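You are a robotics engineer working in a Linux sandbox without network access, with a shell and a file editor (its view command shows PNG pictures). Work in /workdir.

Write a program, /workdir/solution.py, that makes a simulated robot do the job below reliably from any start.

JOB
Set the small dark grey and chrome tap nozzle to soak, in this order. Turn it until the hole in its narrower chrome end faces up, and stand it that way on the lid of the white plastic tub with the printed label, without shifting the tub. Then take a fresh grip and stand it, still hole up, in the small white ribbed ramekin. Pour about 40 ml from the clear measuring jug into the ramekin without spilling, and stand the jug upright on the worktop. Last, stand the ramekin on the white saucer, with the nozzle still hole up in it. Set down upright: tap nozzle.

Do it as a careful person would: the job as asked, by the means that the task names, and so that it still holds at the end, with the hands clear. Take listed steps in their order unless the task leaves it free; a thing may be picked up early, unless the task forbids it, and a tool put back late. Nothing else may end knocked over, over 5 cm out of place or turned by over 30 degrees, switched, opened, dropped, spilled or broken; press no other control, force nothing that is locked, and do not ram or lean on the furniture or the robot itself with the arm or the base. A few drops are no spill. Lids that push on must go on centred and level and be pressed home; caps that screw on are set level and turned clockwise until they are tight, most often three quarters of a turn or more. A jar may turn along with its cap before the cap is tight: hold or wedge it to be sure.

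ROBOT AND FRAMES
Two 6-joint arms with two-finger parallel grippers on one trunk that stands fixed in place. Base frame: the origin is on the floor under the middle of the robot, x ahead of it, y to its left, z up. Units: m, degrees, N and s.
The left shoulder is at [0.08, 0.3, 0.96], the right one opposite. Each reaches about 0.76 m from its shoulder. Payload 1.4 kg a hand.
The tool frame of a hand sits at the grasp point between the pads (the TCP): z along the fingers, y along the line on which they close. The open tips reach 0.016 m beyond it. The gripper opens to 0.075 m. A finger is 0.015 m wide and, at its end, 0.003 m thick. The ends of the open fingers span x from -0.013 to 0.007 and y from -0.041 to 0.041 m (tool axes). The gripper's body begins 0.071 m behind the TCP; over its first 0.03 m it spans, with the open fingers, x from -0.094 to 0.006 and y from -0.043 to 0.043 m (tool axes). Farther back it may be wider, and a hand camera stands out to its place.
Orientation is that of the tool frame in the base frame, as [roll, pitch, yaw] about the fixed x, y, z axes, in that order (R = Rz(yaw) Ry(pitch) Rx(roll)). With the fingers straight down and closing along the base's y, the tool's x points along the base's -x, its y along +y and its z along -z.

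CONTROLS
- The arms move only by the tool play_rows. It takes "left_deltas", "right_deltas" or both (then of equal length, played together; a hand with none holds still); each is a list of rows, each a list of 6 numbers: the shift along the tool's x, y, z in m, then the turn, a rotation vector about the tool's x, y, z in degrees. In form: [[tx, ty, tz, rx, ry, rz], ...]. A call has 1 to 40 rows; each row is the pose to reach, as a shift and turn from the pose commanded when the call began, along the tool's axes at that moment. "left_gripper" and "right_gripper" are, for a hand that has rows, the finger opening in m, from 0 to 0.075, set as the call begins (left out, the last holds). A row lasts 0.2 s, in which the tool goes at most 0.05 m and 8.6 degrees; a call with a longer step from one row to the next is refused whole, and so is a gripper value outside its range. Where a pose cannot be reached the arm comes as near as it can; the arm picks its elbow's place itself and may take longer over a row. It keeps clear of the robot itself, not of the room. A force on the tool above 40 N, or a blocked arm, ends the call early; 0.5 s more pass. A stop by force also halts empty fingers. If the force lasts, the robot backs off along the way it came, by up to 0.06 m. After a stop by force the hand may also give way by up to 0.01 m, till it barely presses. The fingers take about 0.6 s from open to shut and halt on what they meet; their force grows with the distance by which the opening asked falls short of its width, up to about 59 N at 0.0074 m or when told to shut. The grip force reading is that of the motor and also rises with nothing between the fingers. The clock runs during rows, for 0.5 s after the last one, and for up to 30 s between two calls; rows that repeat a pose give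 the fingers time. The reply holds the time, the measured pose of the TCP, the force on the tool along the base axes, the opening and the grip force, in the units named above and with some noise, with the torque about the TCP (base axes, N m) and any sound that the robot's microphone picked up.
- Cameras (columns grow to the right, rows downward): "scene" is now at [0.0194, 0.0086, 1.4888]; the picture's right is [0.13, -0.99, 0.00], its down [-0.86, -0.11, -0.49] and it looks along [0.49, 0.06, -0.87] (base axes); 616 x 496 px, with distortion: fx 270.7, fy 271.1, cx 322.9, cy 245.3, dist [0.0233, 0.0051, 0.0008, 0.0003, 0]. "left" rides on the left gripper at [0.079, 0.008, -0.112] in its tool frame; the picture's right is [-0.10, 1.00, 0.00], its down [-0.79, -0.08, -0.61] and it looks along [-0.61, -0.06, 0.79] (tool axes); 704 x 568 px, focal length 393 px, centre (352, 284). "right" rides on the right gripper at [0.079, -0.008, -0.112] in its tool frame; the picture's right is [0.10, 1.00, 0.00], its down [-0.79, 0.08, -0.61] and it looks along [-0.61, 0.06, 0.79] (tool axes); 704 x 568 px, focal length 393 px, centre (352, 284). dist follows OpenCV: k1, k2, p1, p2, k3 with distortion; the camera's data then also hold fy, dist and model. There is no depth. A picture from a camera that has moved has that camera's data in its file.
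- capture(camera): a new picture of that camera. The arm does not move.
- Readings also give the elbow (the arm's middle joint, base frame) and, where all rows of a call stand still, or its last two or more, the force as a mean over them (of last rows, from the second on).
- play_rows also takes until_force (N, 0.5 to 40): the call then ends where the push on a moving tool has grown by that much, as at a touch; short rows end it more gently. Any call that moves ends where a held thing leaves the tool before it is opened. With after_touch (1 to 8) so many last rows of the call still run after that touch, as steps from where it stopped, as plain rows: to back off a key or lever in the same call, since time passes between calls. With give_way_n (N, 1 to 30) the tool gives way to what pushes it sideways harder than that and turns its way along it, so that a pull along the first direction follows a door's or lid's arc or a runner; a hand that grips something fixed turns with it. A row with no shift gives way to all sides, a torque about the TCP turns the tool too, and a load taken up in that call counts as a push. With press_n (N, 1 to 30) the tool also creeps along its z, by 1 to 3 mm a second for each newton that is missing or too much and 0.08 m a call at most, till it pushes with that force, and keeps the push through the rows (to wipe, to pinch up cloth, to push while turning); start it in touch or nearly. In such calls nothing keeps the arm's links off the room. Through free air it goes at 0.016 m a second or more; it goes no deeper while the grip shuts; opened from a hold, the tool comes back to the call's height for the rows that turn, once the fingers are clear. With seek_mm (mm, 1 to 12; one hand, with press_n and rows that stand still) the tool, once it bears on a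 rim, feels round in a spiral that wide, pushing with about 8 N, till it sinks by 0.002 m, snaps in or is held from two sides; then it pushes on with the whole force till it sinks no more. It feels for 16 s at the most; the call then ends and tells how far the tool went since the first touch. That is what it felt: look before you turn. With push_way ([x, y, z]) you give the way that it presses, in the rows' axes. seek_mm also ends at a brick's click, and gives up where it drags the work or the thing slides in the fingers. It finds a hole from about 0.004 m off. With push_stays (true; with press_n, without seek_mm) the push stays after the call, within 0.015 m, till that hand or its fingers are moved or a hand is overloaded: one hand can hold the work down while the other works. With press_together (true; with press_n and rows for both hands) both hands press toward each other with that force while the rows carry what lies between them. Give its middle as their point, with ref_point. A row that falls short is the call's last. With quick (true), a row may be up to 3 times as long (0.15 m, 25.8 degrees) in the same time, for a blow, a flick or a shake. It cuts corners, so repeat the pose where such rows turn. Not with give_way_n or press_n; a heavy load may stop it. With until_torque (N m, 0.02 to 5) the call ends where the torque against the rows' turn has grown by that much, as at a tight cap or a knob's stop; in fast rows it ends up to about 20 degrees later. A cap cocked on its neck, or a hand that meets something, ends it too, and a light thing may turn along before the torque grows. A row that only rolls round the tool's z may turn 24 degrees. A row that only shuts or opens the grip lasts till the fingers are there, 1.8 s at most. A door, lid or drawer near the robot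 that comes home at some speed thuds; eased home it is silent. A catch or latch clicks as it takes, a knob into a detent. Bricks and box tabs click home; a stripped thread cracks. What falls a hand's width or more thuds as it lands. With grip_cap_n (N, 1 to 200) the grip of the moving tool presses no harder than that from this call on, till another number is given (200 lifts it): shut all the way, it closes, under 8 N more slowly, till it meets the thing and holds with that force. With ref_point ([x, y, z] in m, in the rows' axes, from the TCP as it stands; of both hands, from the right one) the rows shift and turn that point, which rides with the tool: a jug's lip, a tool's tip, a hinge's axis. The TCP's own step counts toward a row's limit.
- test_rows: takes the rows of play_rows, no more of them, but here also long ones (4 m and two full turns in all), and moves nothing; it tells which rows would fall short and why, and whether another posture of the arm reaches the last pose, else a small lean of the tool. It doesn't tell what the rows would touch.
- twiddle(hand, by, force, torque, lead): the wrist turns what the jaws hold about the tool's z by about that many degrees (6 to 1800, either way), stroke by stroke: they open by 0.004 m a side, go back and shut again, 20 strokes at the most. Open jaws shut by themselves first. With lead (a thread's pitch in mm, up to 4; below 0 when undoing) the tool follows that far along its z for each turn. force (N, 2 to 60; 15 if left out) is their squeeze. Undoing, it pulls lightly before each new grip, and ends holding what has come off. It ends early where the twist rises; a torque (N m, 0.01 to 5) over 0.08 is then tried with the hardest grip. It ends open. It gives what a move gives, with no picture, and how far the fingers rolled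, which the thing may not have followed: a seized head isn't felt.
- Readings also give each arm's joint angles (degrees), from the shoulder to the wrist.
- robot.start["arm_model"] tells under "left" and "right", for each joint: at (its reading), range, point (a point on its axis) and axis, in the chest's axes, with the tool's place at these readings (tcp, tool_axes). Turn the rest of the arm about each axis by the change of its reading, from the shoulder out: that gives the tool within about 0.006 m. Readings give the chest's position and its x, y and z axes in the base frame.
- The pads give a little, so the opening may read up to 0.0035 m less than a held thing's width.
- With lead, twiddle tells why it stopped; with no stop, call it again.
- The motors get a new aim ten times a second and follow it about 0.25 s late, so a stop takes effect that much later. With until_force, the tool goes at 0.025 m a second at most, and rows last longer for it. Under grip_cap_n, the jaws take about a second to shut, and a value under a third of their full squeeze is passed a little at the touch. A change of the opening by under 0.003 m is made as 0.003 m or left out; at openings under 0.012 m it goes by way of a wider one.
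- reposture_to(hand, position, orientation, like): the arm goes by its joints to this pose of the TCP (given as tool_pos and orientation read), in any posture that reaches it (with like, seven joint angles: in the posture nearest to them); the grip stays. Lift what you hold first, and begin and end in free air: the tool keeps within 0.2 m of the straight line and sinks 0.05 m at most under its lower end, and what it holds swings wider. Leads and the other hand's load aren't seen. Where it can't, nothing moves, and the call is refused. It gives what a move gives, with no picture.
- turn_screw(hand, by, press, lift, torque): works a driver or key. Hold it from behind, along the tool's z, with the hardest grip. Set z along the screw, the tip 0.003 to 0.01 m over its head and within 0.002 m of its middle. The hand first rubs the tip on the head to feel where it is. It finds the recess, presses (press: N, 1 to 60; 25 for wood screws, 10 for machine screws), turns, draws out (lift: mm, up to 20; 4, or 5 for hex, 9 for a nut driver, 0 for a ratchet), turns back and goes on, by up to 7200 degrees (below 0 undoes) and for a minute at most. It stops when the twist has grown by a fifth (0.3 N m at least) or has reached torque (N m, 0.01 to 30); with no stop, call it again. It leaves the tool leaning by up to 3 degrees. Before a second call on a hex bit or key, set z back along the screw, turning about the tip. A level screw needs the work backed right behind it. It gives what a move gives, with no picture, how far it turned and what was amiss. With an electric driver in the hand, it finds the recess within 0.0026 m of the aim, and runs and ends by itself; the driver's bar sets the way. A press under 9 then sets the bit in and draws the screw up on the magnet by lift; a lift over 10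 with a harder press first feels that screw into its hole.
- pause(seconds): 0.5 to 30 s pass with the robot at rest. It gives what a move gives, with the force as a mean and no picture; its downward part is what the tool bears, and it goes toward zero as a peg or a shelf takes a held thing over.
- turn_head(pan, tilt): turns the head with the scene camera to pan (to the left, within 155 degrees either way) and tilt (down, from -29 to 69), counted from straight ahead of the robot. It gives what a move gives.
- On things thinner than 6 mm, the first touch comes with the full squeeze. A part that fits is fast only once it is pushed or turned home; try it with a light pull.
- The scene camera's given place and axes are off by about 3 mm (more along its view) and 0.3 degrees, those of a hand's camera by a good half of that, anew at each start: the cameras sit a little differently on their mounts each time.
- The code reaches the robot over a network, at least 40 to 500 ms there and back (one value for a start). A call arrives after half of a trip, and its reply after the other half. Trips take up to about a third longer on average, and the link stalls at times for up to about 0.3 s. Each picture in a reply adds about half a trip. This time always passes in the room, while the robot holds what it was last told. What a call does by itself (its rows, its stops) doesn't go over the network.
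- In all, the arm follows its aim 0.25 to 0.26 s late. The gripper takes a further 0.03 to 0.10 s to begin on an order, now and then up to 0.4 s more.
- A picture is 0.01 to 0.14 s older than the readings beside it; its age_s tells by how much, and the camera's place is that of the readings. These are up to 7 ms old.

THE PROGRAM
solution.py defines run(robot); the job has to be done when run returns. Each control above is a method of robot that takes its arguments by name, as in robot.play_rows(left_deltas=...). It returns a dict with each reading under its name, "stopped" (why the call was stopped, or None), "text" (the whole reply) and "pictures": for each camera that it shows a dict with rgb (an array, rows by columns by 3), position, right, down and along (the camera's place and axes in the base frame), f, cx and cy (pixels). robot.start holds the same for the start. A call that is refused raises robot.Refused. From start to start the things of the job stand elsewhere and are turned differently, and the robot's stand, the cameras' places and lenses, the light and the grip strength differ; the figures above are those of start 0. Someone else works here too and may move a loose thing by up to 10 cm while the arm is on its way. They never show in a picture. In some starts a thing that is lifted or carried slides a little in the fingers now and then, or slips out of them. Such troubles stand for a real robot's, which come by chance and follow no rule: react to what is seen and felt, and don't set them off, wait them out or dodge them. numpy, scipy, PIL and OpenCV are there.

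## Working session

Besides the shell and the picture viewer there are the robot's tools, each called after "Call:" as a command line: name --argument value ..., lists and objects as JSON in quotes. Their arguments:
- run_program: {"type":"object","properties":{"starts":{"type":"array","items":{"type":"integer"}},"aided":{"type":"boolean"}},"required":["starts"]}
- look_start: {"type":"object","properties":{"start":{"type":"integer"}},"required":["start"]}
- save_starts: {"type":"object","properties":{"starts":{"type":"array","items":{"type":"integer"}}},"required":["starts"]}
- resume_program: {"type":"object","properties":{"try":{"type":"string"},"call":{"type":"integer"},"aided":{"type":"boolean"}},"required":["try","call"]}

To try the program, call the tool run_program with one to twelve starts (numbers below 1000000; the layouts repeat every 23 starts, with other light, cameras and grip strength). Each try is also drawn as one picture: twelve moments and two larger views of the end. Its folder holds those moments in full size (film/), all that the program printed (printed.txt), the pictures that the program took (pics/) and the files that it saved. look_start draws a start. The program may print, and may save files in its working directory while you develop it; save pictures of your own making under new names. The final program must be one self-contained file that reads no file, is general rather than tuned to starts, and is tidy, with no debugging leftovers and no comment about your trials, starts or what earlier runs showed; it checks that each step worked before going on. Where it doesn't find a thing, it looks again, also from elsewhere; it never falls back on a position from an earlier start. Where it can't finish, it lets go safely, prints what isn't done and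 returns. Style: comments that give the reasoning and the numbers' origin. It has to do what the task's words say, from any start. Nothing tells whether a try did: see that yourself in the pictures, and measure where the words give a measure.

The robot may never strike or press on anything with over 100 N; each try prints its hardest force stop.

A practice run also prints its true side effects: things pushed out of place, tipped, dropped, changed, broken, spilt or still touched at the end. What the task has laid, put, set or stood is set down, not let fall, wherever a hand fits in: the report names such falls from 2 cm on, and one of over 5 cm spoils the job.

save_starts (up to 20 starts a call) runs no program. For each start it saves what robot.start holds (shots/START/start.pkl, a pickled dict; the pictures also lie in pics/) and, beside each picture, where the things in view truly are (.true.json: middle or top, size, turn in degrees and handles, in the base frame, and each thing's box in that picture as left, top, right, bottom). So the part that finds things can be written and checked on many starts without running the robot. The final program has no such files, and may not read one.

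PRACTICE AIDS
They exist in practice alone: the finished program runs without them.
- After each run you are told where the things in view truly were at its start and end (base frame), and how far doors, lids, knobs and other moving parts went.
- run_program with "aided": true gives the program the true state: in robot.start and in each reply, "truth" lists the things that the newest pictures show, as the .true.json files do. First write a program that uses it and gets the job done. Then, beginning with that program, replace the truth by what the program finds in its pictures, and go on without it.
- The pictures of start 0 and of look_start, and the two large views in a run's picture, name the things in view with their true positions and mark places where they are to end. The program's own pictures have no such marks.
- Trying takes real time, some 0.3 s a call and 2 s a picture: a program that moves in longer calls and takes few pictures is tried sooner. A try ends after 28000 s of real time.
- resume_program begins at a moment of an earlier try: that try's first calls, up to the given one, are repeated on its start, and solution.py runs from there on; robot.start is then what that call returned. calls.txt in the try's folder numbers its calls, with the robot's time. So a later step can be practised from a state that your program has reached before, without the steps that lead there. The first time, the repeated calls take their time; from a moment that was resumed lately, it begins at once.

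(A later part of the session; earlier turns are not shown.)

```bash
cd /workdir && cat src/p5_motion.py
```

```text
# ---------------------------------------------------------------- moving
# The joints are springs with friction, so a command has to lead the posture that is wanted:
# by the load's torque over the stiffness, by the friction in the direction of travel, and by
# whatever else the last move showed. Both figures were fitted to commands against readings.

STIFFNESS = np.array([80, 80, 80, 10, 10, 10])  # N m a radian
FRICTION = np.array([0.16, 0.15, 0.42, 0.36, 0.14, 0.24]) * DEG
FRICTION_BY_REACH = np.array([0, 1.2, 0, 0, 0, 0]) * DEG  # more for each metre that the wrist is out
FLEX = 0.12 * DEG  # how much each newton of load may bend an arm without the readings telling
BRISK, CALM, GENTLE = (0.03, 6 * DEG), (0.012, 3 * DEG), (0.004, 1.5 * DEG)  # the most that a row goes
PARKED = np.array([-85, -10, 85, 70, 90, 0]) * DEG  # swung outward, out of the head's view
ALOFT = WORKTOP + 0.2  # a hand above this clears the jug, the tallest thing about
OTHER = {"left": "right", "right": "left"}


Taken = namedtuple("Taken", "pose floor opening width")  # where a load stood; the finger gap before and after


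class Trouble(Exception):
    """A step did not work out; the text tells why."""


def paced(path, pace):
    """Rows along a path of poses, which speed up and slow down smoothly."""
    steps = difference(path[1:], path[:-1])
    costs = np.maximum(np.linalg.norm(steps[:, :3], axis=1) / pace[0], np.linalg.norm(steps[:, 3:], axis=1) / pace[1])
    walked = np.append(0, np.cumsum(costs + 1e-9))
    ramp = min(3, int(walked[-1]))  # rows of speeding up, and as many of slowing down
    count = int(np.ceil(walked[-1])) + ramp
    speeds = np.minimum(np.minimum(np.arange(1, count + 1), np.arange(count, 0, -1)), ramp + 1)
    places = np.interp(np.cumsum(speeds) / speeds.sum() * walked[-1], walked, np.arange(len(path)))
    before = np.minimum(places.astype(int), len(steps) - 1)
    return nudge(path[before], steps[before] * (places - before)[:, None])


def apart(body, other):
    """The least distance between two sets of balls; the first may be a stack of sets."""
    (centres, radii), (places, sizes) = body, other
    least = np.inf
    for place, size in zip(places, sizes):
        least = np.minimum(least, (np.linalg.norm(centres - place, axis=-1) - radii).min(-1) - size)
    return least


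def cheapest_way(cost, start, goal):
    """The chain of neighbouring cells with the least sum of costs, as rows of indices; and that sum."""
    total = np.full(cost.shape, np.inf)
    total[goal] = 0
    for _ in range(2 * sum(cost.shape)):
        total = np.minimum(total, minimum_filter(total, 3) + cost)
    steps = np.stack(grid(*[[-1, 0, 1]] * cost.ndim), -1)
    chain = [start]
    while 0 < total[tuple(chain[-1])] < np.inf:
        near = np.clip(chain[-1] + steps, 0, np.array(cost.shape) - 1)
        chain.append(near[total[tuple(near.T)].argmin()])
    return np.array(chain), total[start]


class Rig:
    """The robot, moved in true poses: the world model turns them into what the arms should read."""

    def __init__(self, robot):
        self.robot = robot
        self.readings = dict(robot.start)
        self.world = World({hand: inverse(self.read(hand)) @ View(hand, robot.start["pictures"][hand]).given
                            for hand in SIDE})
        self.aim = {hand: self.q(hand) for hand in SIDE}  # the last command, as joint angles
        self.heading = {hand: np.zeros(6) for hand in SIDE}  # the way that each joint last went
        self.rest = {hand: np.zeros(6) for hand in SIDE}  # the lead that load and friction don't explain
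        self.held = {}  # hand: (name of the thing, its pose in the tool frame)
        self.taken = {}  # hand: how its load was taken
        self.swaying = False  # whether an arm has just made more than a gentle move

    def call(self, control, **arguments):
        """Use a control. Raises Trouble if the call is stopped or a load is lost."""
        reply = getattr(self.robot, control)(**arguments)
        self.readings.update(reply)
        stopped = reply.get("stopped") or next((key for key in reply if "out of reach" in key), None)
        for hand in SIDE:
            if stopped and hand + "_deltas" in arguments:
                self.aim[hand] = self.q(hand)  # a stop makes the measured pose the command
                self.heading[hand], self.rest[hand] = np.zeros((2, 6))
            if hand in self.held and self.gap(hand) < self.taken[hand].width / 2:
                below = self.load(hand)
                name, _ = self.held.pop(hand)
                self.world.leave(name, below, WORKTOP)
                raise Trouble(f"the {name} slipped out of the {hand} hand")
        if stopped:
            raise Trouble(f"a move was stopped: {stopped}")
        return reply

    def q(self, hand):
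        return np.array(self.readings[hand + "_joint angles"])[JOINTS] * DEG

    def gap(self, hand):
        return self.readings[hand + "_finger_gap"]

    def read(self, hand):
        angles = np.array(self.readings[hand + "_orientation"]) * DEG
        return shift(self.readings[hand + "_tool_pos"]) @ spin(Z, angles[2]) @ spin(Y, angles[1]) @ spin(X, angles[0])

    def tool(self, hand):
        return self.world.arm(hand, self.q(hand))[0]

    def load(self, hand):
        """The pose of what a hand holds."""
        return self.tool(hand) @ self.held[hand][1]

    # ---- rows

    def give(self, hand, q):
        """The lead that each joint needs for each newton of the load's weight."""
        name, hold = self.held[hand]
        nearby = q[..., None, :] + 1e-4 * np.vstack([np.zeros(6), np.eye(6)])
        heights = origin(forward(hand, nearby)[0] @ hold @ shift(WEIGHTS[name][1] * Z))[..., 2]
        return (heights[..., 1:] - heights[..., :1]) / 1e-4 / STIFFNESS

    def sag(self, hand, q):
        return WEIGHTS[self.held[hand][0]][0] * self.give(hand, q) if hand in self.held else 0 * q

    def command(self, hand, aims, pace, gap=None):
        """Play rows through the given aims. Rows count from the last command, so that is kept track of."""
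        path = forward(hand, np.vstack([self.aim[hand], aims]))[0]
        base, rows = path[0], paced(path, pace)
        self.swaying = pace != GENTLE
        for first in range(0, len(rows), 40):
            deltas = inverse(base) @ rows[first:first + 40]
            arguments = {hand + "_deltas": np.hstack([origin(deltas), rotvec_of(deltas) / DEG]).tolist()}
            if gap is not None:
                arguments[hand + "_gripper"] = gap
            base = base @ deltas[-1]
            self.aim[hand] = aims[-1] if first + 40 >= len(rows) else backward(hand, base)[0]
            self.call("play_rows", **arguments)

    def play(self, hand, way, pace, gap=None, learn=True):
        """Run through joint readings. `learn` takes the miss at the end into the lead of the next move."""
        last = way[-1] - np.vstack([self.q(hand), way])[-6:][0]
        self.heading[hand] = np.where(np.abs(last) > 0.1 * DEG, np.sign(last), self.heading[hand])
        reach = np.linalg.norm((forward(hand, way[-1])[1][2] - arm_base(hand))[:2])
        friction = (FRICTION + FRICTION_BY_REACH * reach) * self.heading[hand]
        aims = way + self.sag(hand, way) + friction + self.rest[hand]
        self.command(hand, np.clip(aims, LOWEST, HIGHEST), pace, gap)
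        miss = way[-1] - self.q(hand)
        if np.linalg.norm(origin(forward(hand, way[-1])[0]) - origin(self.read(hand))) > 0.04:
            self.aim[hand] = self.aim[hand] - miss  # softness doesn't explain that much
            raise Trouble(f"the {hand} hand didn't get where it was sent")
        if learn:  # only a part of it, as friction scatters
            self.rest[hand] = self.rest[hand] + 0.6 * miss

    def postures(self, hand, poses):
        if self.world.ease(hand, poses).min() < -DEG:
            raise Trouble(f"the {hand} arm can't reach where it has to")
        return self.world.readings_for(hand, poses)[0]

    def follow(self, hand, path, pace=CALM, **options):
        self.play(hand, self.postures(hand, path), pace, **options)

    def slide(self, hand, goal, pace=CALM, **options):
        """Go straight to a pose."""
        self.follow(hand, blend(self.tool(hand), goal, 9)[1:], pace, **options)

    def settle(self, hand, goal, within=0.002, tries=3):
        """Correct what sag and friction leave of the way to a pose."""
        for _ in range(tries):
            miss = difference(goal, self.tool(hand))
            if np.linalg.norm(miss[:3]) < within and np.linalg.norm(miss[3:]) < within / 0.1:
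                break
            self.slide(hand, goal, GENTLE)

    def grip(self, hand, gap, force=200):
        self.call("play_rows", **{hand + "_deltas": [[0.0] * 6] * 2, hand + "_gripper": gap, "grip_cap_n": force})

    # ---- keeping clear

    def body(self, hand, q, gap, load=None):
        """An arm with its hand and load, as the centres and radii of balls."""
        tool, joints = self.world.arm(hand, q)
        parts = hand_balls(gap)
        if load:
            name, hold = load
            parts = np.vstack([parts, np.column_stack([carry(hold, LOADS[name][:, :3]), LOADS[name][:, 3]])])
        centres, radii = arm_balls(joints)
        return np.concatenate([carry(tool, parts[:, :3]), centres], -2), np.append(parts[:, 3], radii)

    def parked(self, hand):
        return np.abs(self.q(hand) - PARKED).max() < 10 * DEG

    def room(self, hand, q, gap, load=None, ignore=()):
        """How far an arm at the readings q stays from the things, the worktop and the other arm."""
        body = self.body(hand, q, gap, load)
        room = self.world.room(*body, ignore)
        other = OTHER[hand]
        if not self.parked(other):
            room = np.minimum(room, apart(body, self.body(other, self.q(other), self.gap(other), self.held.get(other))))
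        return room

    def comfort(self, hand, poses, gap, wanted, ignore=(), load=None):
        """1 for poses with 15 degrees left at each joint and the wanted room; below 0 for impossible ones."""
        score = np.minimum(self.world.ease(hand, poses) / (15 * DEG), 1.0)
        able = score > 0
        if able.any():
            room = self.room(hand, self.world.readings_for(hand, poses[able])[0], gap, load, ignore)
            score[able] = np.minimum(score[able], room / wanted)
        return score

    # ---- ways through the room

    def go(self, hand, ways, pace, gap=None, wide=0.03):
        """Take the first of several ways that keeps `wide` clear, but for its ends, or else the clearest."""
        best = np.inf, None
        for way in ways:
            room = self.room(hand, way, max(self.gap(hand), gap or 0), self.held.get(hand))
            gone = np.append(0, np.cumsum(np.abs(np.diff(way, axis=0)).max(1)))
            wanted = np.minimum(wide, np.minimum(room[0] + 0.06 * gone, room[-1] + 0.06 * (gone[-1] - gone)))
            lack = (wanted - room).max()
            if lack < best[0]:
                best = lack, way
            if lack < 0.004:
                break
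        if best[0] > 0.75 * wide:
            raise Trouble(f"the {hand} arm finds no clear way")
        self.play(hand, best[1], pace, gap)

    def tipped_back(self, hand, q, height):
        """The posture with the shoulder tipped back until the hand and its load are above a height."""
        postures = q - np.arange(0, max(q[1] - LOWEST[1] - 8 * DEG, DEG), 2 * DEG)[:, None] * np.eye(6)[1]
        centres, radii = self.body(hand, postures, OPEN, self.held.get(hand))
        lowest = (centres[..., 2] - radii)[:, :-6].min(-1)  # the last six balls are the arm's
        return postures[np.argmax(np.minimum(lowest, height))]

    def swing(self, hand, goal, pace=BRISK, gap=None):
        """Go by the joints to a posture, lifting the arm over whatever is in the way."""
        def ways(start):
            for height in (0, *(ALOFT + np.arange(-0.1, 0.11, 0.04))):
                corners = [start, self.tipped_back(hand, start, height), self.tipped_back(hand, goal, height), goal]
                yield np.vstack([np.linspace(a, b, 20) for a, b in zip(corners, corners[1:]) if (a != b).any()])

        self.rest[hand] = np.zeros(6)
        self.go(hand, ways(self.q(hand)), pace, gap)

    def travel(self, hand, goal, pace=BRISK, gap=None):
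        self.swing(hand, self.postures(hand, goal), pace, gap)

    def route(self, hand, load, start, goal, ignore=()):
        """A way for an upright load between two poses, round things rather than over them. Also its cost."""
        whole = difference(goal, start)
        count = int(np.ceil(max(np.linalg.norm(whole[:3]) / 0.02, np.linalg.norm(whole[3:]) / (10 * DEG), 1)))
        sideways = level(azimuth_of(whole[:3]) + np.pi / 2)

        def poses(along, aside, up, twist):  # in cells of 2 cm, 1.5 cm and 10 degrees
            off = np.column_stack([0.02 * (aside - 6)[:, None] * sideways + 0.015 * up[:, None] * Z, (twist - 3)[:, None] * 10 * DEG * Z])
            return nudge(nudge(start, along[:, None] / count * whole), off) @ inverse(load[1])

        shape = count + 1, 13, 8, 7
        _, aside, up, twist = cells = grid(*map(np.arange, shape))
        comfort = self.comfort(hand, poses(*cells), 0.01, 0.03, ["worktop", *ignore], load)
        cost = 1 + 2.5 * up + 0.1 * (np.abs(aside - 6) + np.abs(twist - 3)) + 100 * (1 - comfort) ** 2
        cost[comfort < 0.1] = np.inf
        chain, total = cheapest_way(cost.reshape(shape), (0, 6, 0, 3), (count, 6, 0, 3))
        chain = np.pad(chain, [(2, 2), (0, 0)], "edge")
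        return poses(*gaussian_filter1d(chain.astype(float), 0.6, 0, mode="nearest").T), total

    def ferry(self, hand, goal, ignore=()):
        path, cost = self.route(hand, self.held[hand], self.load(hand), goal, ignore)
        if not np.isfinite(cost):
            raise Trouble(f"there is no clear way for the {self.held[hand][0]}")
        self.follow(hand, path)

    def park(self, hand):
        if not self.parked(hand):
            self.swing(hand, PARKED)

    # ---- taking and setting down

    def take(self, hand, name, widths, force, hold=None):
        """Shut the fingers on a part whose width should read between two figures."""
        opening = self.gap(hand)
        self.grip(hand, 0.0, force)
        if DEBUG: print('gap', self.gap(hand), SHOW(name))
        if not widths[0] <= self.gap(hand) <= widths[1]:
            self.grip(hand, opening)
            raise Trouble(f"the fingers missed the {name}")
        pose = self.world.pose(name)
        self.taken[hand] = Taken(pose, self.world.floor.pop(name), opening, self.gap(hand))
        self.held[hand] = name, inverse(self.tool(hand)) @ pose if hold is None else hold
        self.world.loosen((hand, "joints"), FLEX * WEIGHTS[name][0])

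    def lift(self, hand, height):
        """Raise a load straight up to a height above where it stood."""
        goal = raised_by(self.taken[hand].pose[2, 3] + height - self.load(hand)[2, 3], self.tool(hand))
        self.slide(hand, goal, GENTLE)
        self.settle(hand, goal, 0.004, 2)

    def set_down(self, hand, place, floor):
        """Lower a load till it stands, which it should in the pose `place`, and let go of it."""
        name, hold = self.held[hand]
        goal = place @ inverse(hold)
        self.slide(hand, raised_by(0.022, goal))
        self.settle(hand, raised_by(0.022, goal), 0.004)
        self.slide(hand, raised_by(0.012, goal), GENTLE)
        self.settle(hand, raised_by(0.012, goal), 0.0025, 2)
        self.slide(hand, goal, GENTLE, learn=False)
        # The force readings are too rough to feel the touch. But the arm is soft, so it stays behind
        # once the load stands. Easing its lead presses straight down, where a lower aim would shove.
        for _ in range(6):
            above = self.load(hand)[2, 3] - place[2, 3]
            q = self.world.readings_for(hand, raised_by(above, goal))[0]
            give = self.give(hand, q)
            self.play(hand, q[None] - 0.005 * give / (STIFFNESS * give ** 2).sum(), GENTLE, learn=False)
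            if DEBUG: print('   press', (origin(self.load(hand)) - origin(place)) * 1e3, round(above * 1e3, 1))
            if self.load(hand)[2, 3] - place[2, 3] > above - 0.0015:
                break
        else:
            raise Trouble(f"the {name} met nothing to stand on")
        if above > (0.025 if name == "jug" else 0.012):  # only the jug's handle is long enough to slide that far
            raise Trouble(f"something is in the {name}'s way")
        # Slacken the arm first, or it would spring when the fingers open.
        stood = self.load(hand)
        del self.held[hand]
        self.heading[hand], self.rest[hand] = np.zeros((2, 6))
        self.world.loosen((hand, "joints"), FLEX * WEIGHTS[name][0])
        self.play(hand, self.q(hand)[None], GENTLE, learn=False)
        self.grip(hand, self.taken[hand].opening + 0.004)
        if DEBUG: print('stood', origin(stood), angle_between(stood[:3, 2], Z) / DEG, SHOW(name))
        self.world.leave(name, stood, floor)
        self.withdraw(hand)

    def withdraw(self, hand, distance=0.05):
        """Take the hand off a thing: back along the fingers or upward, whichever way is clearest."""
        tool = self.tool(hand)
        ways = unit(-tool[:3, 2] + np.array([0, 0.5, 1, 3, 30])[:, None] * Z)
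        paths = shift(ways[:, None] * np.linspace(0, distance, 9)[1:, None]) @ tool
        able = np.cumprod(self.world.ease(hand, paths) > 0, -1).sum(-1)
        room = self.room(hand, self.world.readings_for(hand, paths)[0], self.gap(hand), self.held.get(hand))
        best = np.argmax(0.002 * able + np.minimum(room, 0.004).mean(-1) - 0.0003 * np.arange(len(ways)))
        if DEBUG and best: print('   withdraw', best, able, np.minimum(room, 0.004).mean(-1) * 1e3)
        if able[best]:
            self.follow(hand, paths[best, :able[best]])

    # ---- pictures

    def view(self, camera):
        """A new picture, with the robot's own parts and its loads masked out."""
        if self.swaying and camera != "scene":  # by up to 15 mm, which dies away in 0.6 s
            self.swaying = False
            self.call("pause", seconds=0.7)
        view = View(camera, self.call("capture", camera=camera)["pictures"][camera])
        view.q = None if camera == "scene" else self.q(camera)
        view.pose = self.world.camera(view, self.world.x)
        for hand in SIDE:
            tool, joints = self.world.arm(hand, self.q(hand))
            parts = [carry(tool, part) for part in hand_parts(self.gap(hand))]
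            if hand != camera:
                cube = 0.045 * np.stack(grid([-1, 1], [-1, 1], [-1, 1]), -1)
                chain = [arm_base(hand), *joints, origin(tool @ shift([-0.044, 0, -0.11]))]
                parts += [np.vstack([a + cube, b + cube]) for a, b in zip(chain, chain[1:])]
            for part in parts:
                view.free &= 1 - view.cover(part, 5)
        view.with_loads = view.free.copy()
        for hand, (name, _) in self.held.items():
            view.free &= 1 - view.cover(carry(self.load(hand), BODIES[name][::4]), 8)
        return view

    def check_hold(self, hand, view, point=None, least=0.0, enough=FOUND):
        """Measure how a load sits in the fingers by now: it droops, and it may slide.

        Given a point of the load, only that point's shift counts, and only if it exceeds `least`.
        """
        name, hold = self.held[hand]
        found = fit_hold(view, self.tool(hand), name, hold, enough)
        if point is not None:
            off = (carry(found, [point]) - carry(hold, [point]))[0]
            found = shift(off * (np.linalg.norm(off) > least)) @ hold
            if DEBUG and np.linalg.norm(off) > least: print('   slid', off * 1e3)
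        self.held[hand] = name, found

    def vantages(self, hand, target, distance, pitch, azimuth=None):
        """Tool poses whose camera looks at a point, and how far each is from the one asked for."""
        if azimuth is None:
            azimuth = azimuth_of(target - arm_base(hand))
        aside, steeper, farther = grid(np.arange(-60, 61, 15) * DEG, np.arange(-18, 37, 6) * DEG, [0, 0.04, 0.08, 0.14])
        ray = np.array([-0.3, 0, 0.954])  # the middle of the picture's part that the fingers leave free
        eye = origin(self.world.mounts[hand]) + (distance + farther[:, None]) * ray
        poses = shift(target) @ pointing(azimuth + aside, pitch + steeper) @ shift(-eye)
        return poses, 0.3 * np.abs(aside) + np.abs(steeper) + 2.5 * farther

    def look(self, hand, target, distance, pitch=25 * DEG, azimuth=None):
        """Bring a hand's camera before a point and take a picture."""
        poses, cost = self.vantages(hand, target, distance, pitch, azimuth)
        comfort = self.comfort(hand, poses, OPEN, 0.07, load=self.held.get(hand))
        if comfort.max() < 0.3:
            raise Trouble(f"the {hand} hand can't get a view")
        best = poses[np.argmin(cost + 10 * np.maximum(0.5 - comfort, 0))]
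        self.travel(hand, best, *((CALM, None) if hand in self.held else (BRISK, OPEN)))
        return self.view(hand)
```

```bash
cd /workdir && cat src/p6_nozzle.py
```

```text
# ---------------------------------------------------------------- keeping track of the white things

WORK_AREA = np.array([0.6, -0.05, WORKTOP]), (0.3, 0.52)  # middle and half widths of the worktop within reach
MOVED = 0.13  # someone may shift a thing by 10 cm


def seat(world, name):
    """The middle of the surface on which a white thing bears another."""
    return world.where(name) + SEATS[name] * Z


def seek(world, view, name, middle, half):
    """Take a white thing's place from a picture. Tells whether it was found."""
    place = find_white(world, view, name, middle, half)
    if place is not None:
        world.put(name, place, middle[2])
    return place is not None


def survey(rig, names):
    """Seek white things with the head, the idle arms being out of its view."""
    world = rig.world
    for hand in set(SIDE) - set(rig.held):
        rig.park(hand)
    for pan, tilt in ((0, 52), (-15, 44), (15, 44)):
        rig.call("turn_head", pan=pan, tilt=tilt)
        view = rig.view("scene")
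        seen = world.see(view)
        names = [name for name in names if not seen.get(name)]
        for name in names:
            world.floor.pop(name, None)
        for name in set(seen) - set(names):
            if not seen[name]:  # not asked for, but it seems to have been moved
                seek(world, view, name, world.where(name), MOVED)
        names = [name for name in names if not seek(world, view, name, *WORK_AREA)]
        world.see(view)
        if not names:
            return
    if names != ["ramekin"] or "saucer" not in world.floor:
        raise Trouble("can't find the " + " or the ".join(names))
    world.put("ramekin", world.where("saucer")[:2], seat(world, "saucer")[2])  # there it shows only from close by


def spot(rig, view, name):
    """Whether a picture shows a white thing, at its place or moved from it."""
    world = rig.world
    if world.see(view).get(name):
        return True
    regions = [(world.where(name) * [1, 1, 0] + WORKTOP * Z, MOVED)]
    if name == "ramekin" and "saucer" in world.floor:
        regions.append((seat(world, "saucer"), 0.03))
    return any(seek(world, view, name, *region) and world.see(view).get(name) for region in regions)


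def visit(rig, hand, name, distance=0.25, pitch=25 * DEG):
    """Have a close look at a white thing, wherever it is by now. Returns the picture."""
    for _ in range(3):
        before = rig.world.where(name)
        view = rig.look(hand, before + RINGS[name][-1][1] / 2 * Z, distance, pitch)
        if not spot(rig, view, name):
            survey(rig, [name])
        elif np.linalg.norm(rig.world.where(name) - before) < 0.04:
            return view
    raise Trouble(f"can't get a clear view of the {name}")


def prepare(rig):
    """Clear the head's view, find the vessels, and learn how each camera sits."""
    for hand in SIDE:
        rig.play(hand, np.linspace(rig.q(hand), rig.tipped_back(hand, rig.q(hand), ALOFT), 9), BRISK, OPEN)
        rig.park(hand)
    survey(rig, ["bowl", "saucer", "tub", "ramekin"])  # the large ones first: they could pass for a small one
    for hand in SIDE:
        rig.world.see_fingers(View(hand, rig.call("capture", camera=hand)["pictures"][hand]), rig.gap(hand))
    orient(rig, "left")
    sight_jug(rig, "left")


def orient(rig, hand):
    """Learn an arm's errors from a wide view: among several things, one that was moved can't mislead."""
    world = rig.world
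    slot = world.slot[hand, "joints"]
    for distance in (0.38, 0.44, 0.34):
        if world.covariance[slot[3], slot[3]] < (1.5 * DEG) ** 2:
            return
        names = ["tub", "saucer", "bowl" if hand == "right" else "ramekin"]
        world.see(rig.look(hand, np.mean([world.where(name) for name in names], 0), distance, 30 * DEG))


def in_place(rig, hand, name, steps=2):
    """Check that nobody has moved a thing that the hand is about to touch.

    The hand looks, then the head. If neither sees it there, the hand steps back, as it may hide it.
    """
    world = rig.world
    before, start = world.where(name), rig.tool(hand)
    verdicts = []
    for step in range(steps + 1):
        if step:
            rig.withdraw(hand, 0.07)
        for camera in (hand, "scene"):
            seen = world.see(rig.view(camera), name)
            verdicts += [seen[thing] for thing in (name, name == "nozzle" and world.host) if thing in seen]
            if DEBUG and (not any(verdicts) or step or camera != hand): print('  confirm', name, camera, step, seen, (world.where(name) - before)[:2] * 1e3)
            if np.linalg.norm(world.where(name) - before) > 0.015:
                return False
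            if any(verdicts):
                break
        if any(verdicts):
            break
    if verdicts and not any(verdicts):
        return False
    if step:
        rig.slide(hand, start)
    return True  # or it was hidden all along: then only the touch will tell


def reach_for(rig, hand, name, grip, gap, back):
    """Bring the open hand to a grip on a thing; back(distance, pose) tells the way that it comes."""
    world = rig.world
    rig.travel(hand, back(0.05, world.pose(name) @ grip), gap=gap)
    if not in_place(rig, hand, name):
        raise Trouble(f"the {name} is not where it was")
    for distance in (0.03, 0.0):
        goal = back(distance, world.pose(name) @ grip)
        rig.slide(hand, goal, GENTLE)
        rig.settle(hand, goal, tries=2)
        if np.linalg.norm(origin(goal) - origin(rig.tool(hand))) > 0.008:
            raise Trouble(f"something keeps the hand from the {name}")
    if DEBUG: d = difference(goal, rig.tool(hand)); print('  at', d[:3] * 1e3, d[3:] / DEG, world.pose(name)[:3, 3], SHOW(name))


def put_back(rig, hand):
    """Set a load down where it was taken, or on the nearest free spot if something stands there by now."""
    name, hold = rig.held[hand]
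    place, floor = rig.taken[hand][:2]
    if name == "nozzle":
        rig.travel(hand, drawn_back(0.04, place @ inverse(hold)), CALM)
    else:
        offsets = places_about(np.zeros(3), 0.08, 0.01)
        places = shift(offsets) @ place
        comfort = rig.comfort(hand, places @ inverse(hold), HANDLE_GAP, 0.015, ["worktop"], (name, hold))
        place = places[np.argmax(np.minimum(comfort, 0.6) - 3 * np.linalg.norm(offsets, axis=1))]
        rig.ferry(hand, raised_by(CARRIED, place))
    rig.set_down(hand, place, floor)


# ---------------------------------------------------------------- the nozzle

NOZZLE_GAP = 0.044  # 6 mm to spare on each side of the thread
THREAD = shift(0.047 * Z)  # where the pads take the nozzle


def nozzle_grip(around, pitch, roll, lying):
    """A grip on the thread, in the nozzle's frame."""
    # A dish lets the tips reach only 6 mm past a lying nozzle's axis. A standing one is taken twice as deep.
    return THREAD @ pointing(around, pitch, roll) @ shift([0, 0, -0.01] if lying else [0.003, 0, -0.004])


def peer(rig, hand, point, distance):
    """Look down at a point of the worktop, from where the vessels hide least. Returns the picture, or None."""
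    world = rig.world
    poses, cost = rig.vantages(hand, point + 0.02 * Z, distance, -10 * DEG)
    comfort = rig.comfort(hand, poses, OPEN, 0.07)
    if comfort.max() < 0.5:
        return None
    sight = origin(poses @ world.mounts[hand]) - point
    hidden = 0.04 - world.room(point + np.linspace(0.1, 0.7, 9)[:, None] * sight[:, None], 0.0, ["nozzle", "worktop"])
    rig.travel(hand, poses[np.argmin(cost + 10 * np.maximum(0.5 - comfort, 0) + 30 * np.maximum(hidden, 0))], gap=OPEN)
    view = rig.view(hand)
    world.see(view)
    return view


def nozzle_views(rig, hand):
    """Pictures of where the nozzle may be, the nearest to its last place first.

    Each comes with what would bear the nozzle there, and with the middle and half width of the region.
    """
    world = rig.world
    last = world.where("nozzle" if "nozzle" in world.floor else "bowl")
    tiles = places_about(last * [1, 1, 0] + WORKTOP * Z, 0.42, 0.14)
    tiles = tiles[(np.abs(tiles - WORK_AREA[0])[:, :2] < WORK_AREA[1]).all(1) & (tiles[:, 0] < 0.7)]  # beyond is clutter
    regions = [(host, seat(world, host), 1.0 if host == world.host else 0.05) for host in RINGS]
    regions += [(None, tile, -0.01) for tile in tiles]
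    for host, middle, size in sorted(regions, key=lambda region: np.linalg.norm((region[1] - last)[:2]) - region[2]):
        if host:
            for distance, pitch in ((0.22, 20 * DEG), (0.2, 2 * DEG)):
                view = visit(rig, hand, host, distance, pitch)
                yield view, host, seat(world, host), {"bowl": 0.026, "ramekin": 0.021, "tub": 0.04, "saucer": 0.056}[host]
        elif view := peer(rig, hand, middle, 0.27):
            yield view, None, middle, 0.09
            # Its band may be hidden or in shadow, but the chrome glints: by 0.7 and more, as little else does.
            spots = places_about(middle, 0.16, 0.004)
            shine = sample(blur(glints(world, view), 8), view.project(spots + 0.02 * Z))
            if shine.max() > 0.65 and (view := peer(rig, hand, spots[shine.argmax()], 0.24)):
                yield view, None, spots[shine.argmax()], 0.05


def locate_nozzle(rig, hand):
    """Find the nozzle, and whether it stands or lies. Returns the picture."""
    world = rig.world

    def credit(host, place, lying):
        """A worse fit will do for what is known already, the more so once drops may break up its outline."""
        if place is None or not host or (host, lying) != (world.host, world.lying):
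            return 0.0
        return 0.22 if world.water and np.linalg.norm(place[:2] - world.where("nozzle")[:2]) < 0.01 else 0.07

    def best_fit(view, host, middle, half):
        found = [(*find_nozzle(world, view, host, middle, half, lying), lying) for lying in (False, True)]
        if DEBUG: print('nozzle', host, middle, [(round(f[0], 2), f[1]) for f in found], SHOW('nozzle'))
        return max(((fits + credit(host, place, lying), place, lying) for fits, place, lying in found),
                   key=lambda entry: entry[0])

    for view, host, middle, half in nozzle_views(rig, hand):
        fits, place, lying = best_fit(view, host, middle, half)
        found = fits > 0.67  # right fits reach 0.74 and more, those in the wrong attitude 0.65 at most
        if host is None and fits > 0.55:  # gleams on the worktop may pass for it, but they don't stay put
            middle = np.append(place[:2], WORKTOP)
            view = peer(rig, hand, middle, 0.19) or view
            fits, place, lying = best_fit(view, None, middle, 0.03)
            found = fits > 0.5 and np.linalg.norm(place[:2] - middle[:2]) < 0.01
        if found:
            world.host, world.lying = host, lying
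            world.put("nozzle", place, middle[2])
            world.see(view, "nozzle")
            return view
    raise Trouble("can't find the nozzle")


def standing_poses(rig, hand, point, grips, leans=(0, 3, 6)):
    """For each grip that points along x, the best tool pose to stand the nozzle at a point, and its comfort."""
    # The nozzle may lean a little as it is let go, if that eases the wrist: it topples only from 35 degrees.
    sides, leans = grid(np.arange(-180, 180, 6) * DEG, np.array(leans) * DEG)
    feet = raised_by(0.018 * np.sin(np.abs(leans)), shift(point) @ spin(Z, sides))
    poses = feet @ spin(Y, leans) @ grips[:, None]
    ways = np.stack([poses, raised_by(0.05, poses), drawn_back(0.03, poses)], -3)
    comfort = np.minimum(rig.comfort(hand, ways[..., 1:, :, :], NOZZLE_GAP, 0.02, ["nozzle"]).min(-1),
                         rig.comfort(hand, poses, NOZZLE_GAP, 0.008, ["nozzle"]))
    aside = np.abs(wrap(sides - azimuth_of(point - arm_base(hand))))
    best = np.argmax(comfort - 0.1 * aside - 3 * np.abs(leans), -1)
    return poses[np.arange(len(best)), best], comfort[np.arange(len(best)), best]


def nozzle_comfort(rig, hand, poses, gap, host=None):
    """How well the open hand can come to the nozzle in each of these poses."""
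    ways = drawn_back([0, 0.025, 0.05], poses[..., None, :, :])
    if host:  # a dish leaves little room
        return rig.comfort(hand, ways, gap, 0.004, ["nozzle"]).min(-1)
    # Beside a vessel its thin rim could pass between the hand's balls, unless these keep 4 mm away.
    return 1.5 * rig.comfort(hand, ways, gap, 0.012, ["nozzle"]).min(-1) - 0.5


def plan_nozzle(rig, hand, point):
    """A grip that suits both taking the nozzle and standing it at a point.

    Returns its comfort, the grip to come with, and the grip as it will be once the jaws have shut.
    """
    world = rig.world
    # In the bowl the hand can only slant with its slim camera side toward the wall, hence both rolls.
    pitch, roll = grid(np.arange(40, 96, 5) * DEG, [0, np.pi]) if world.lying else grid(np.arange(20, 61, 5) * DEG, [0])
    stand = standing_poses(rig, hand, point, nozzle_grip(0 * pitch, pitch, roll, world.lying))[1]
    if world.lying:  # the jaws turn it into line as they shut, so the hand may come a little askew
        around, skew = grid(np.arange(-42, 43, 3) * DEG, np.array([0, -10, 10]) * DEG)
    else:
        around, skew = grid(np.arange(-180, 180, 10) * DEG, [0.0])
    nozzle = world.pose("nozzle")
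    grips = nozzle_grip(around, pitch[:, None], roll[:, None], world.lying)
    poses = spin(Z, skew, origin(nozzle @ THREAD)) @ nozzle @ grips
    take = nozzle_comfort(rig, hand, poses, NOZZLE_GAP, world.host)
    aside = around if world.lying else wrap(azimuth_of(poses[..., :3, 2]) - azimuth_of(origin(nozzle) - arm_base(hand)))
    cost = np.abs(skew) + 0.1 * np.abs(aside) + 0.2 * np.abs(pitch - 35 * DEG)[:, None]
    comfort = np.minimum(take, stand[:, None])
    k, n = np.unravel_index(np.argmax(comfort - cost), cost.shape)
    if DEBUG: print('plan', pitch[k] / DEG, roll[k] / DEG, around[n] / DEG, skew[n] / DEG, take[k, n], stand[k])
    return comfort[k, n], inverse(nozzle) @ poses[k, n], grips[k, n]


def free_nozzle(rig, hand):
    """Lay a nozzle whose thread can't be got at in the open, taking it by its band or by its two ends."""
    world = rig.world
    nozzle = world.pose("nozzle")
    around, slant, roll = grid(np.arange(-60, 61, 10) * DEG, np.arange(-40, 41, 10) * DEG, [0, np.pi])
    by_band = shift(0.01 * Z) @ pointing(around, np.pi / 2 + slant, roll) @ shift(-0.01 * Z)
    by_ends = shift(NOZZLE_LENGTH / 2 * Z) @ pointing(around, np.pi / 2, roll + np.pi / 2) @ shift(-0.008 * Z)
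    options = []
    for grips, width in ((by_band, 0.04), (by_ends, NOZZLE_LENGTH)):
        comfort = nozzle_comfort(rig, hand, nozzle @ grips, width + 0.012, world.host)
        best = np.argmax(comfort - 0.2 * (np.abs(around) + np.abs(slant)))
        options.append((comfort[best], grips[best], width))
    comfort, grip, width = max(options, key=lambda option: option[0])
    # The new place has to suit this grip, and then one on the thread.
    spots = places_about(WORK_AREA[0] - 0.1 * X, (0.08, 0.3), 0.02)  # off the front edge and the clutter
    spots = spots[world.room(spots[:, None], 0.05, ["nozzle", "worktop"]) > 0]
    places = (shift(spots)[:, None] @ spin(Z, np.arange(-180, 180, 30) * DEG) @ LYING).reshape(-1, 4, 4)
    later = places[:, None] @ nozzle_grip(0.0, 70 * DEG, np.array([0, np.pi]), True)
    merit = np.minimum(nozzle_comfort(rig, hand, places @ grip, width + 0.016),
                       nozzle_comfort(rig, hand, later, NOZZLE_GAP).max(-1))
    best = np.argmax(merit - np.linalg.norm(difference(places, nozzle) * six(0.5, 0.1), axis=1))
    if DEBUG: print('free', [o[0] for o in options], origin(places[best]), places[best, :3, 2], merit[best])
    if min(comfort, merit[best]) < 0.1:
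        raise Trouble("no grip on the nozzle can be reached")
    reach_for(rig, hand, "nozzle", grip, width + 0.012, drawn_back)
    rig.take(hand, "nozzle", (width - 0.005, width + 0.004), 40)
    world.host = None
    rig.withdraw(hand, 0.04)
    rig.travel(hand, raised_by(0.04, places[best] @ grip), CALM)
    rig.set_down(hand, places[best], WORKTOP)


def stand_nozzle(rig, target):
    """Take the nozzle from where it is, and stand it hole up on the tub or in the ramekin."""
    world, hand = rig.world, "right"
    rig.park("left")
    orient(rig, hand)
    visit(rig, hand, target)
    locate_nozzle(rig, hand)
    if world.lying and target != "tub":  # the grip that turns it up would not fit into the ramekin
        stand_nozzle(rig, "tub")
    comfort, grip, aligned = plan_nozzle(rig, hand, seat(world, target))
    if comfort < 0.1 and world.lying:
        free_nozzle(rig, hand)
        locate_nozzle(rig, hand)
        comfort, grip, aligned = plan_nozzle(rig, hand, seat(world, target))
    if comfort < 0.1:
        raise Trouble("no grip on the nozzle can be reached")
    reach_for(rig, hand, "nozzle", grip, NOZZLE_GAP, drawn_back)
    rig.take(hand, "nozzle", (0.028, 0.035), 40, inverse(aligned))
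    world.host = None
    rig.withdraw(hand, 0.04) if world.lying else rig.lift(hand, 0.03)

    def standing():
        grip = inverse(rig.held[hand][1])
        grip = spin(Z, -azimuth_of(grip[:3, 2])) @ grip
        return standing_poses(rig, hand, seat(world, target), grip[None], range(-15, 16, 3))[0][0]

    for _ in range(3):
        rig.travel(hand, raised_by(0.05, standing()), CALM)
        if in_place(rig, hand, target):
            break
        if not spot(rig, rig.view("scene"), target):
            visit(rig, hand, target)
    else:
        raise Trouble(f"the {target} won't stay put")
    rig.check_hold(hand, rig.view(hand))
    if DEBUG: print('  est', origin(rig.load(hand) @ shift(0.029 * Z)), angle_between(rig.load(hand)[:3, 2], Z) / DEG, SHOW('nozzle'))
    rig.set_down(hand, standing() @ rig.held[hand][1], seat(world, target)[2])
    if DEBUG: print('left', SHOW('nozzle', target))
    locate_nozzle(rig, hand)
    if world.host != target or world.lying:
        raise Trouble("the nozzle didn't stay standing")


def keep_nozzle_up(rig):
    """See that the nozzle stands hole up in the ramekin, and stand it there again if not. Returns a picture of it."""
    view = locate_nozzle(rig, "right")
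    if rig.world.host == "ramekin" and not rig.world.lying:
        return view
    stand_nozzle(rig, "ramekin")
    return visit(rig, "right", "ramekin")
```

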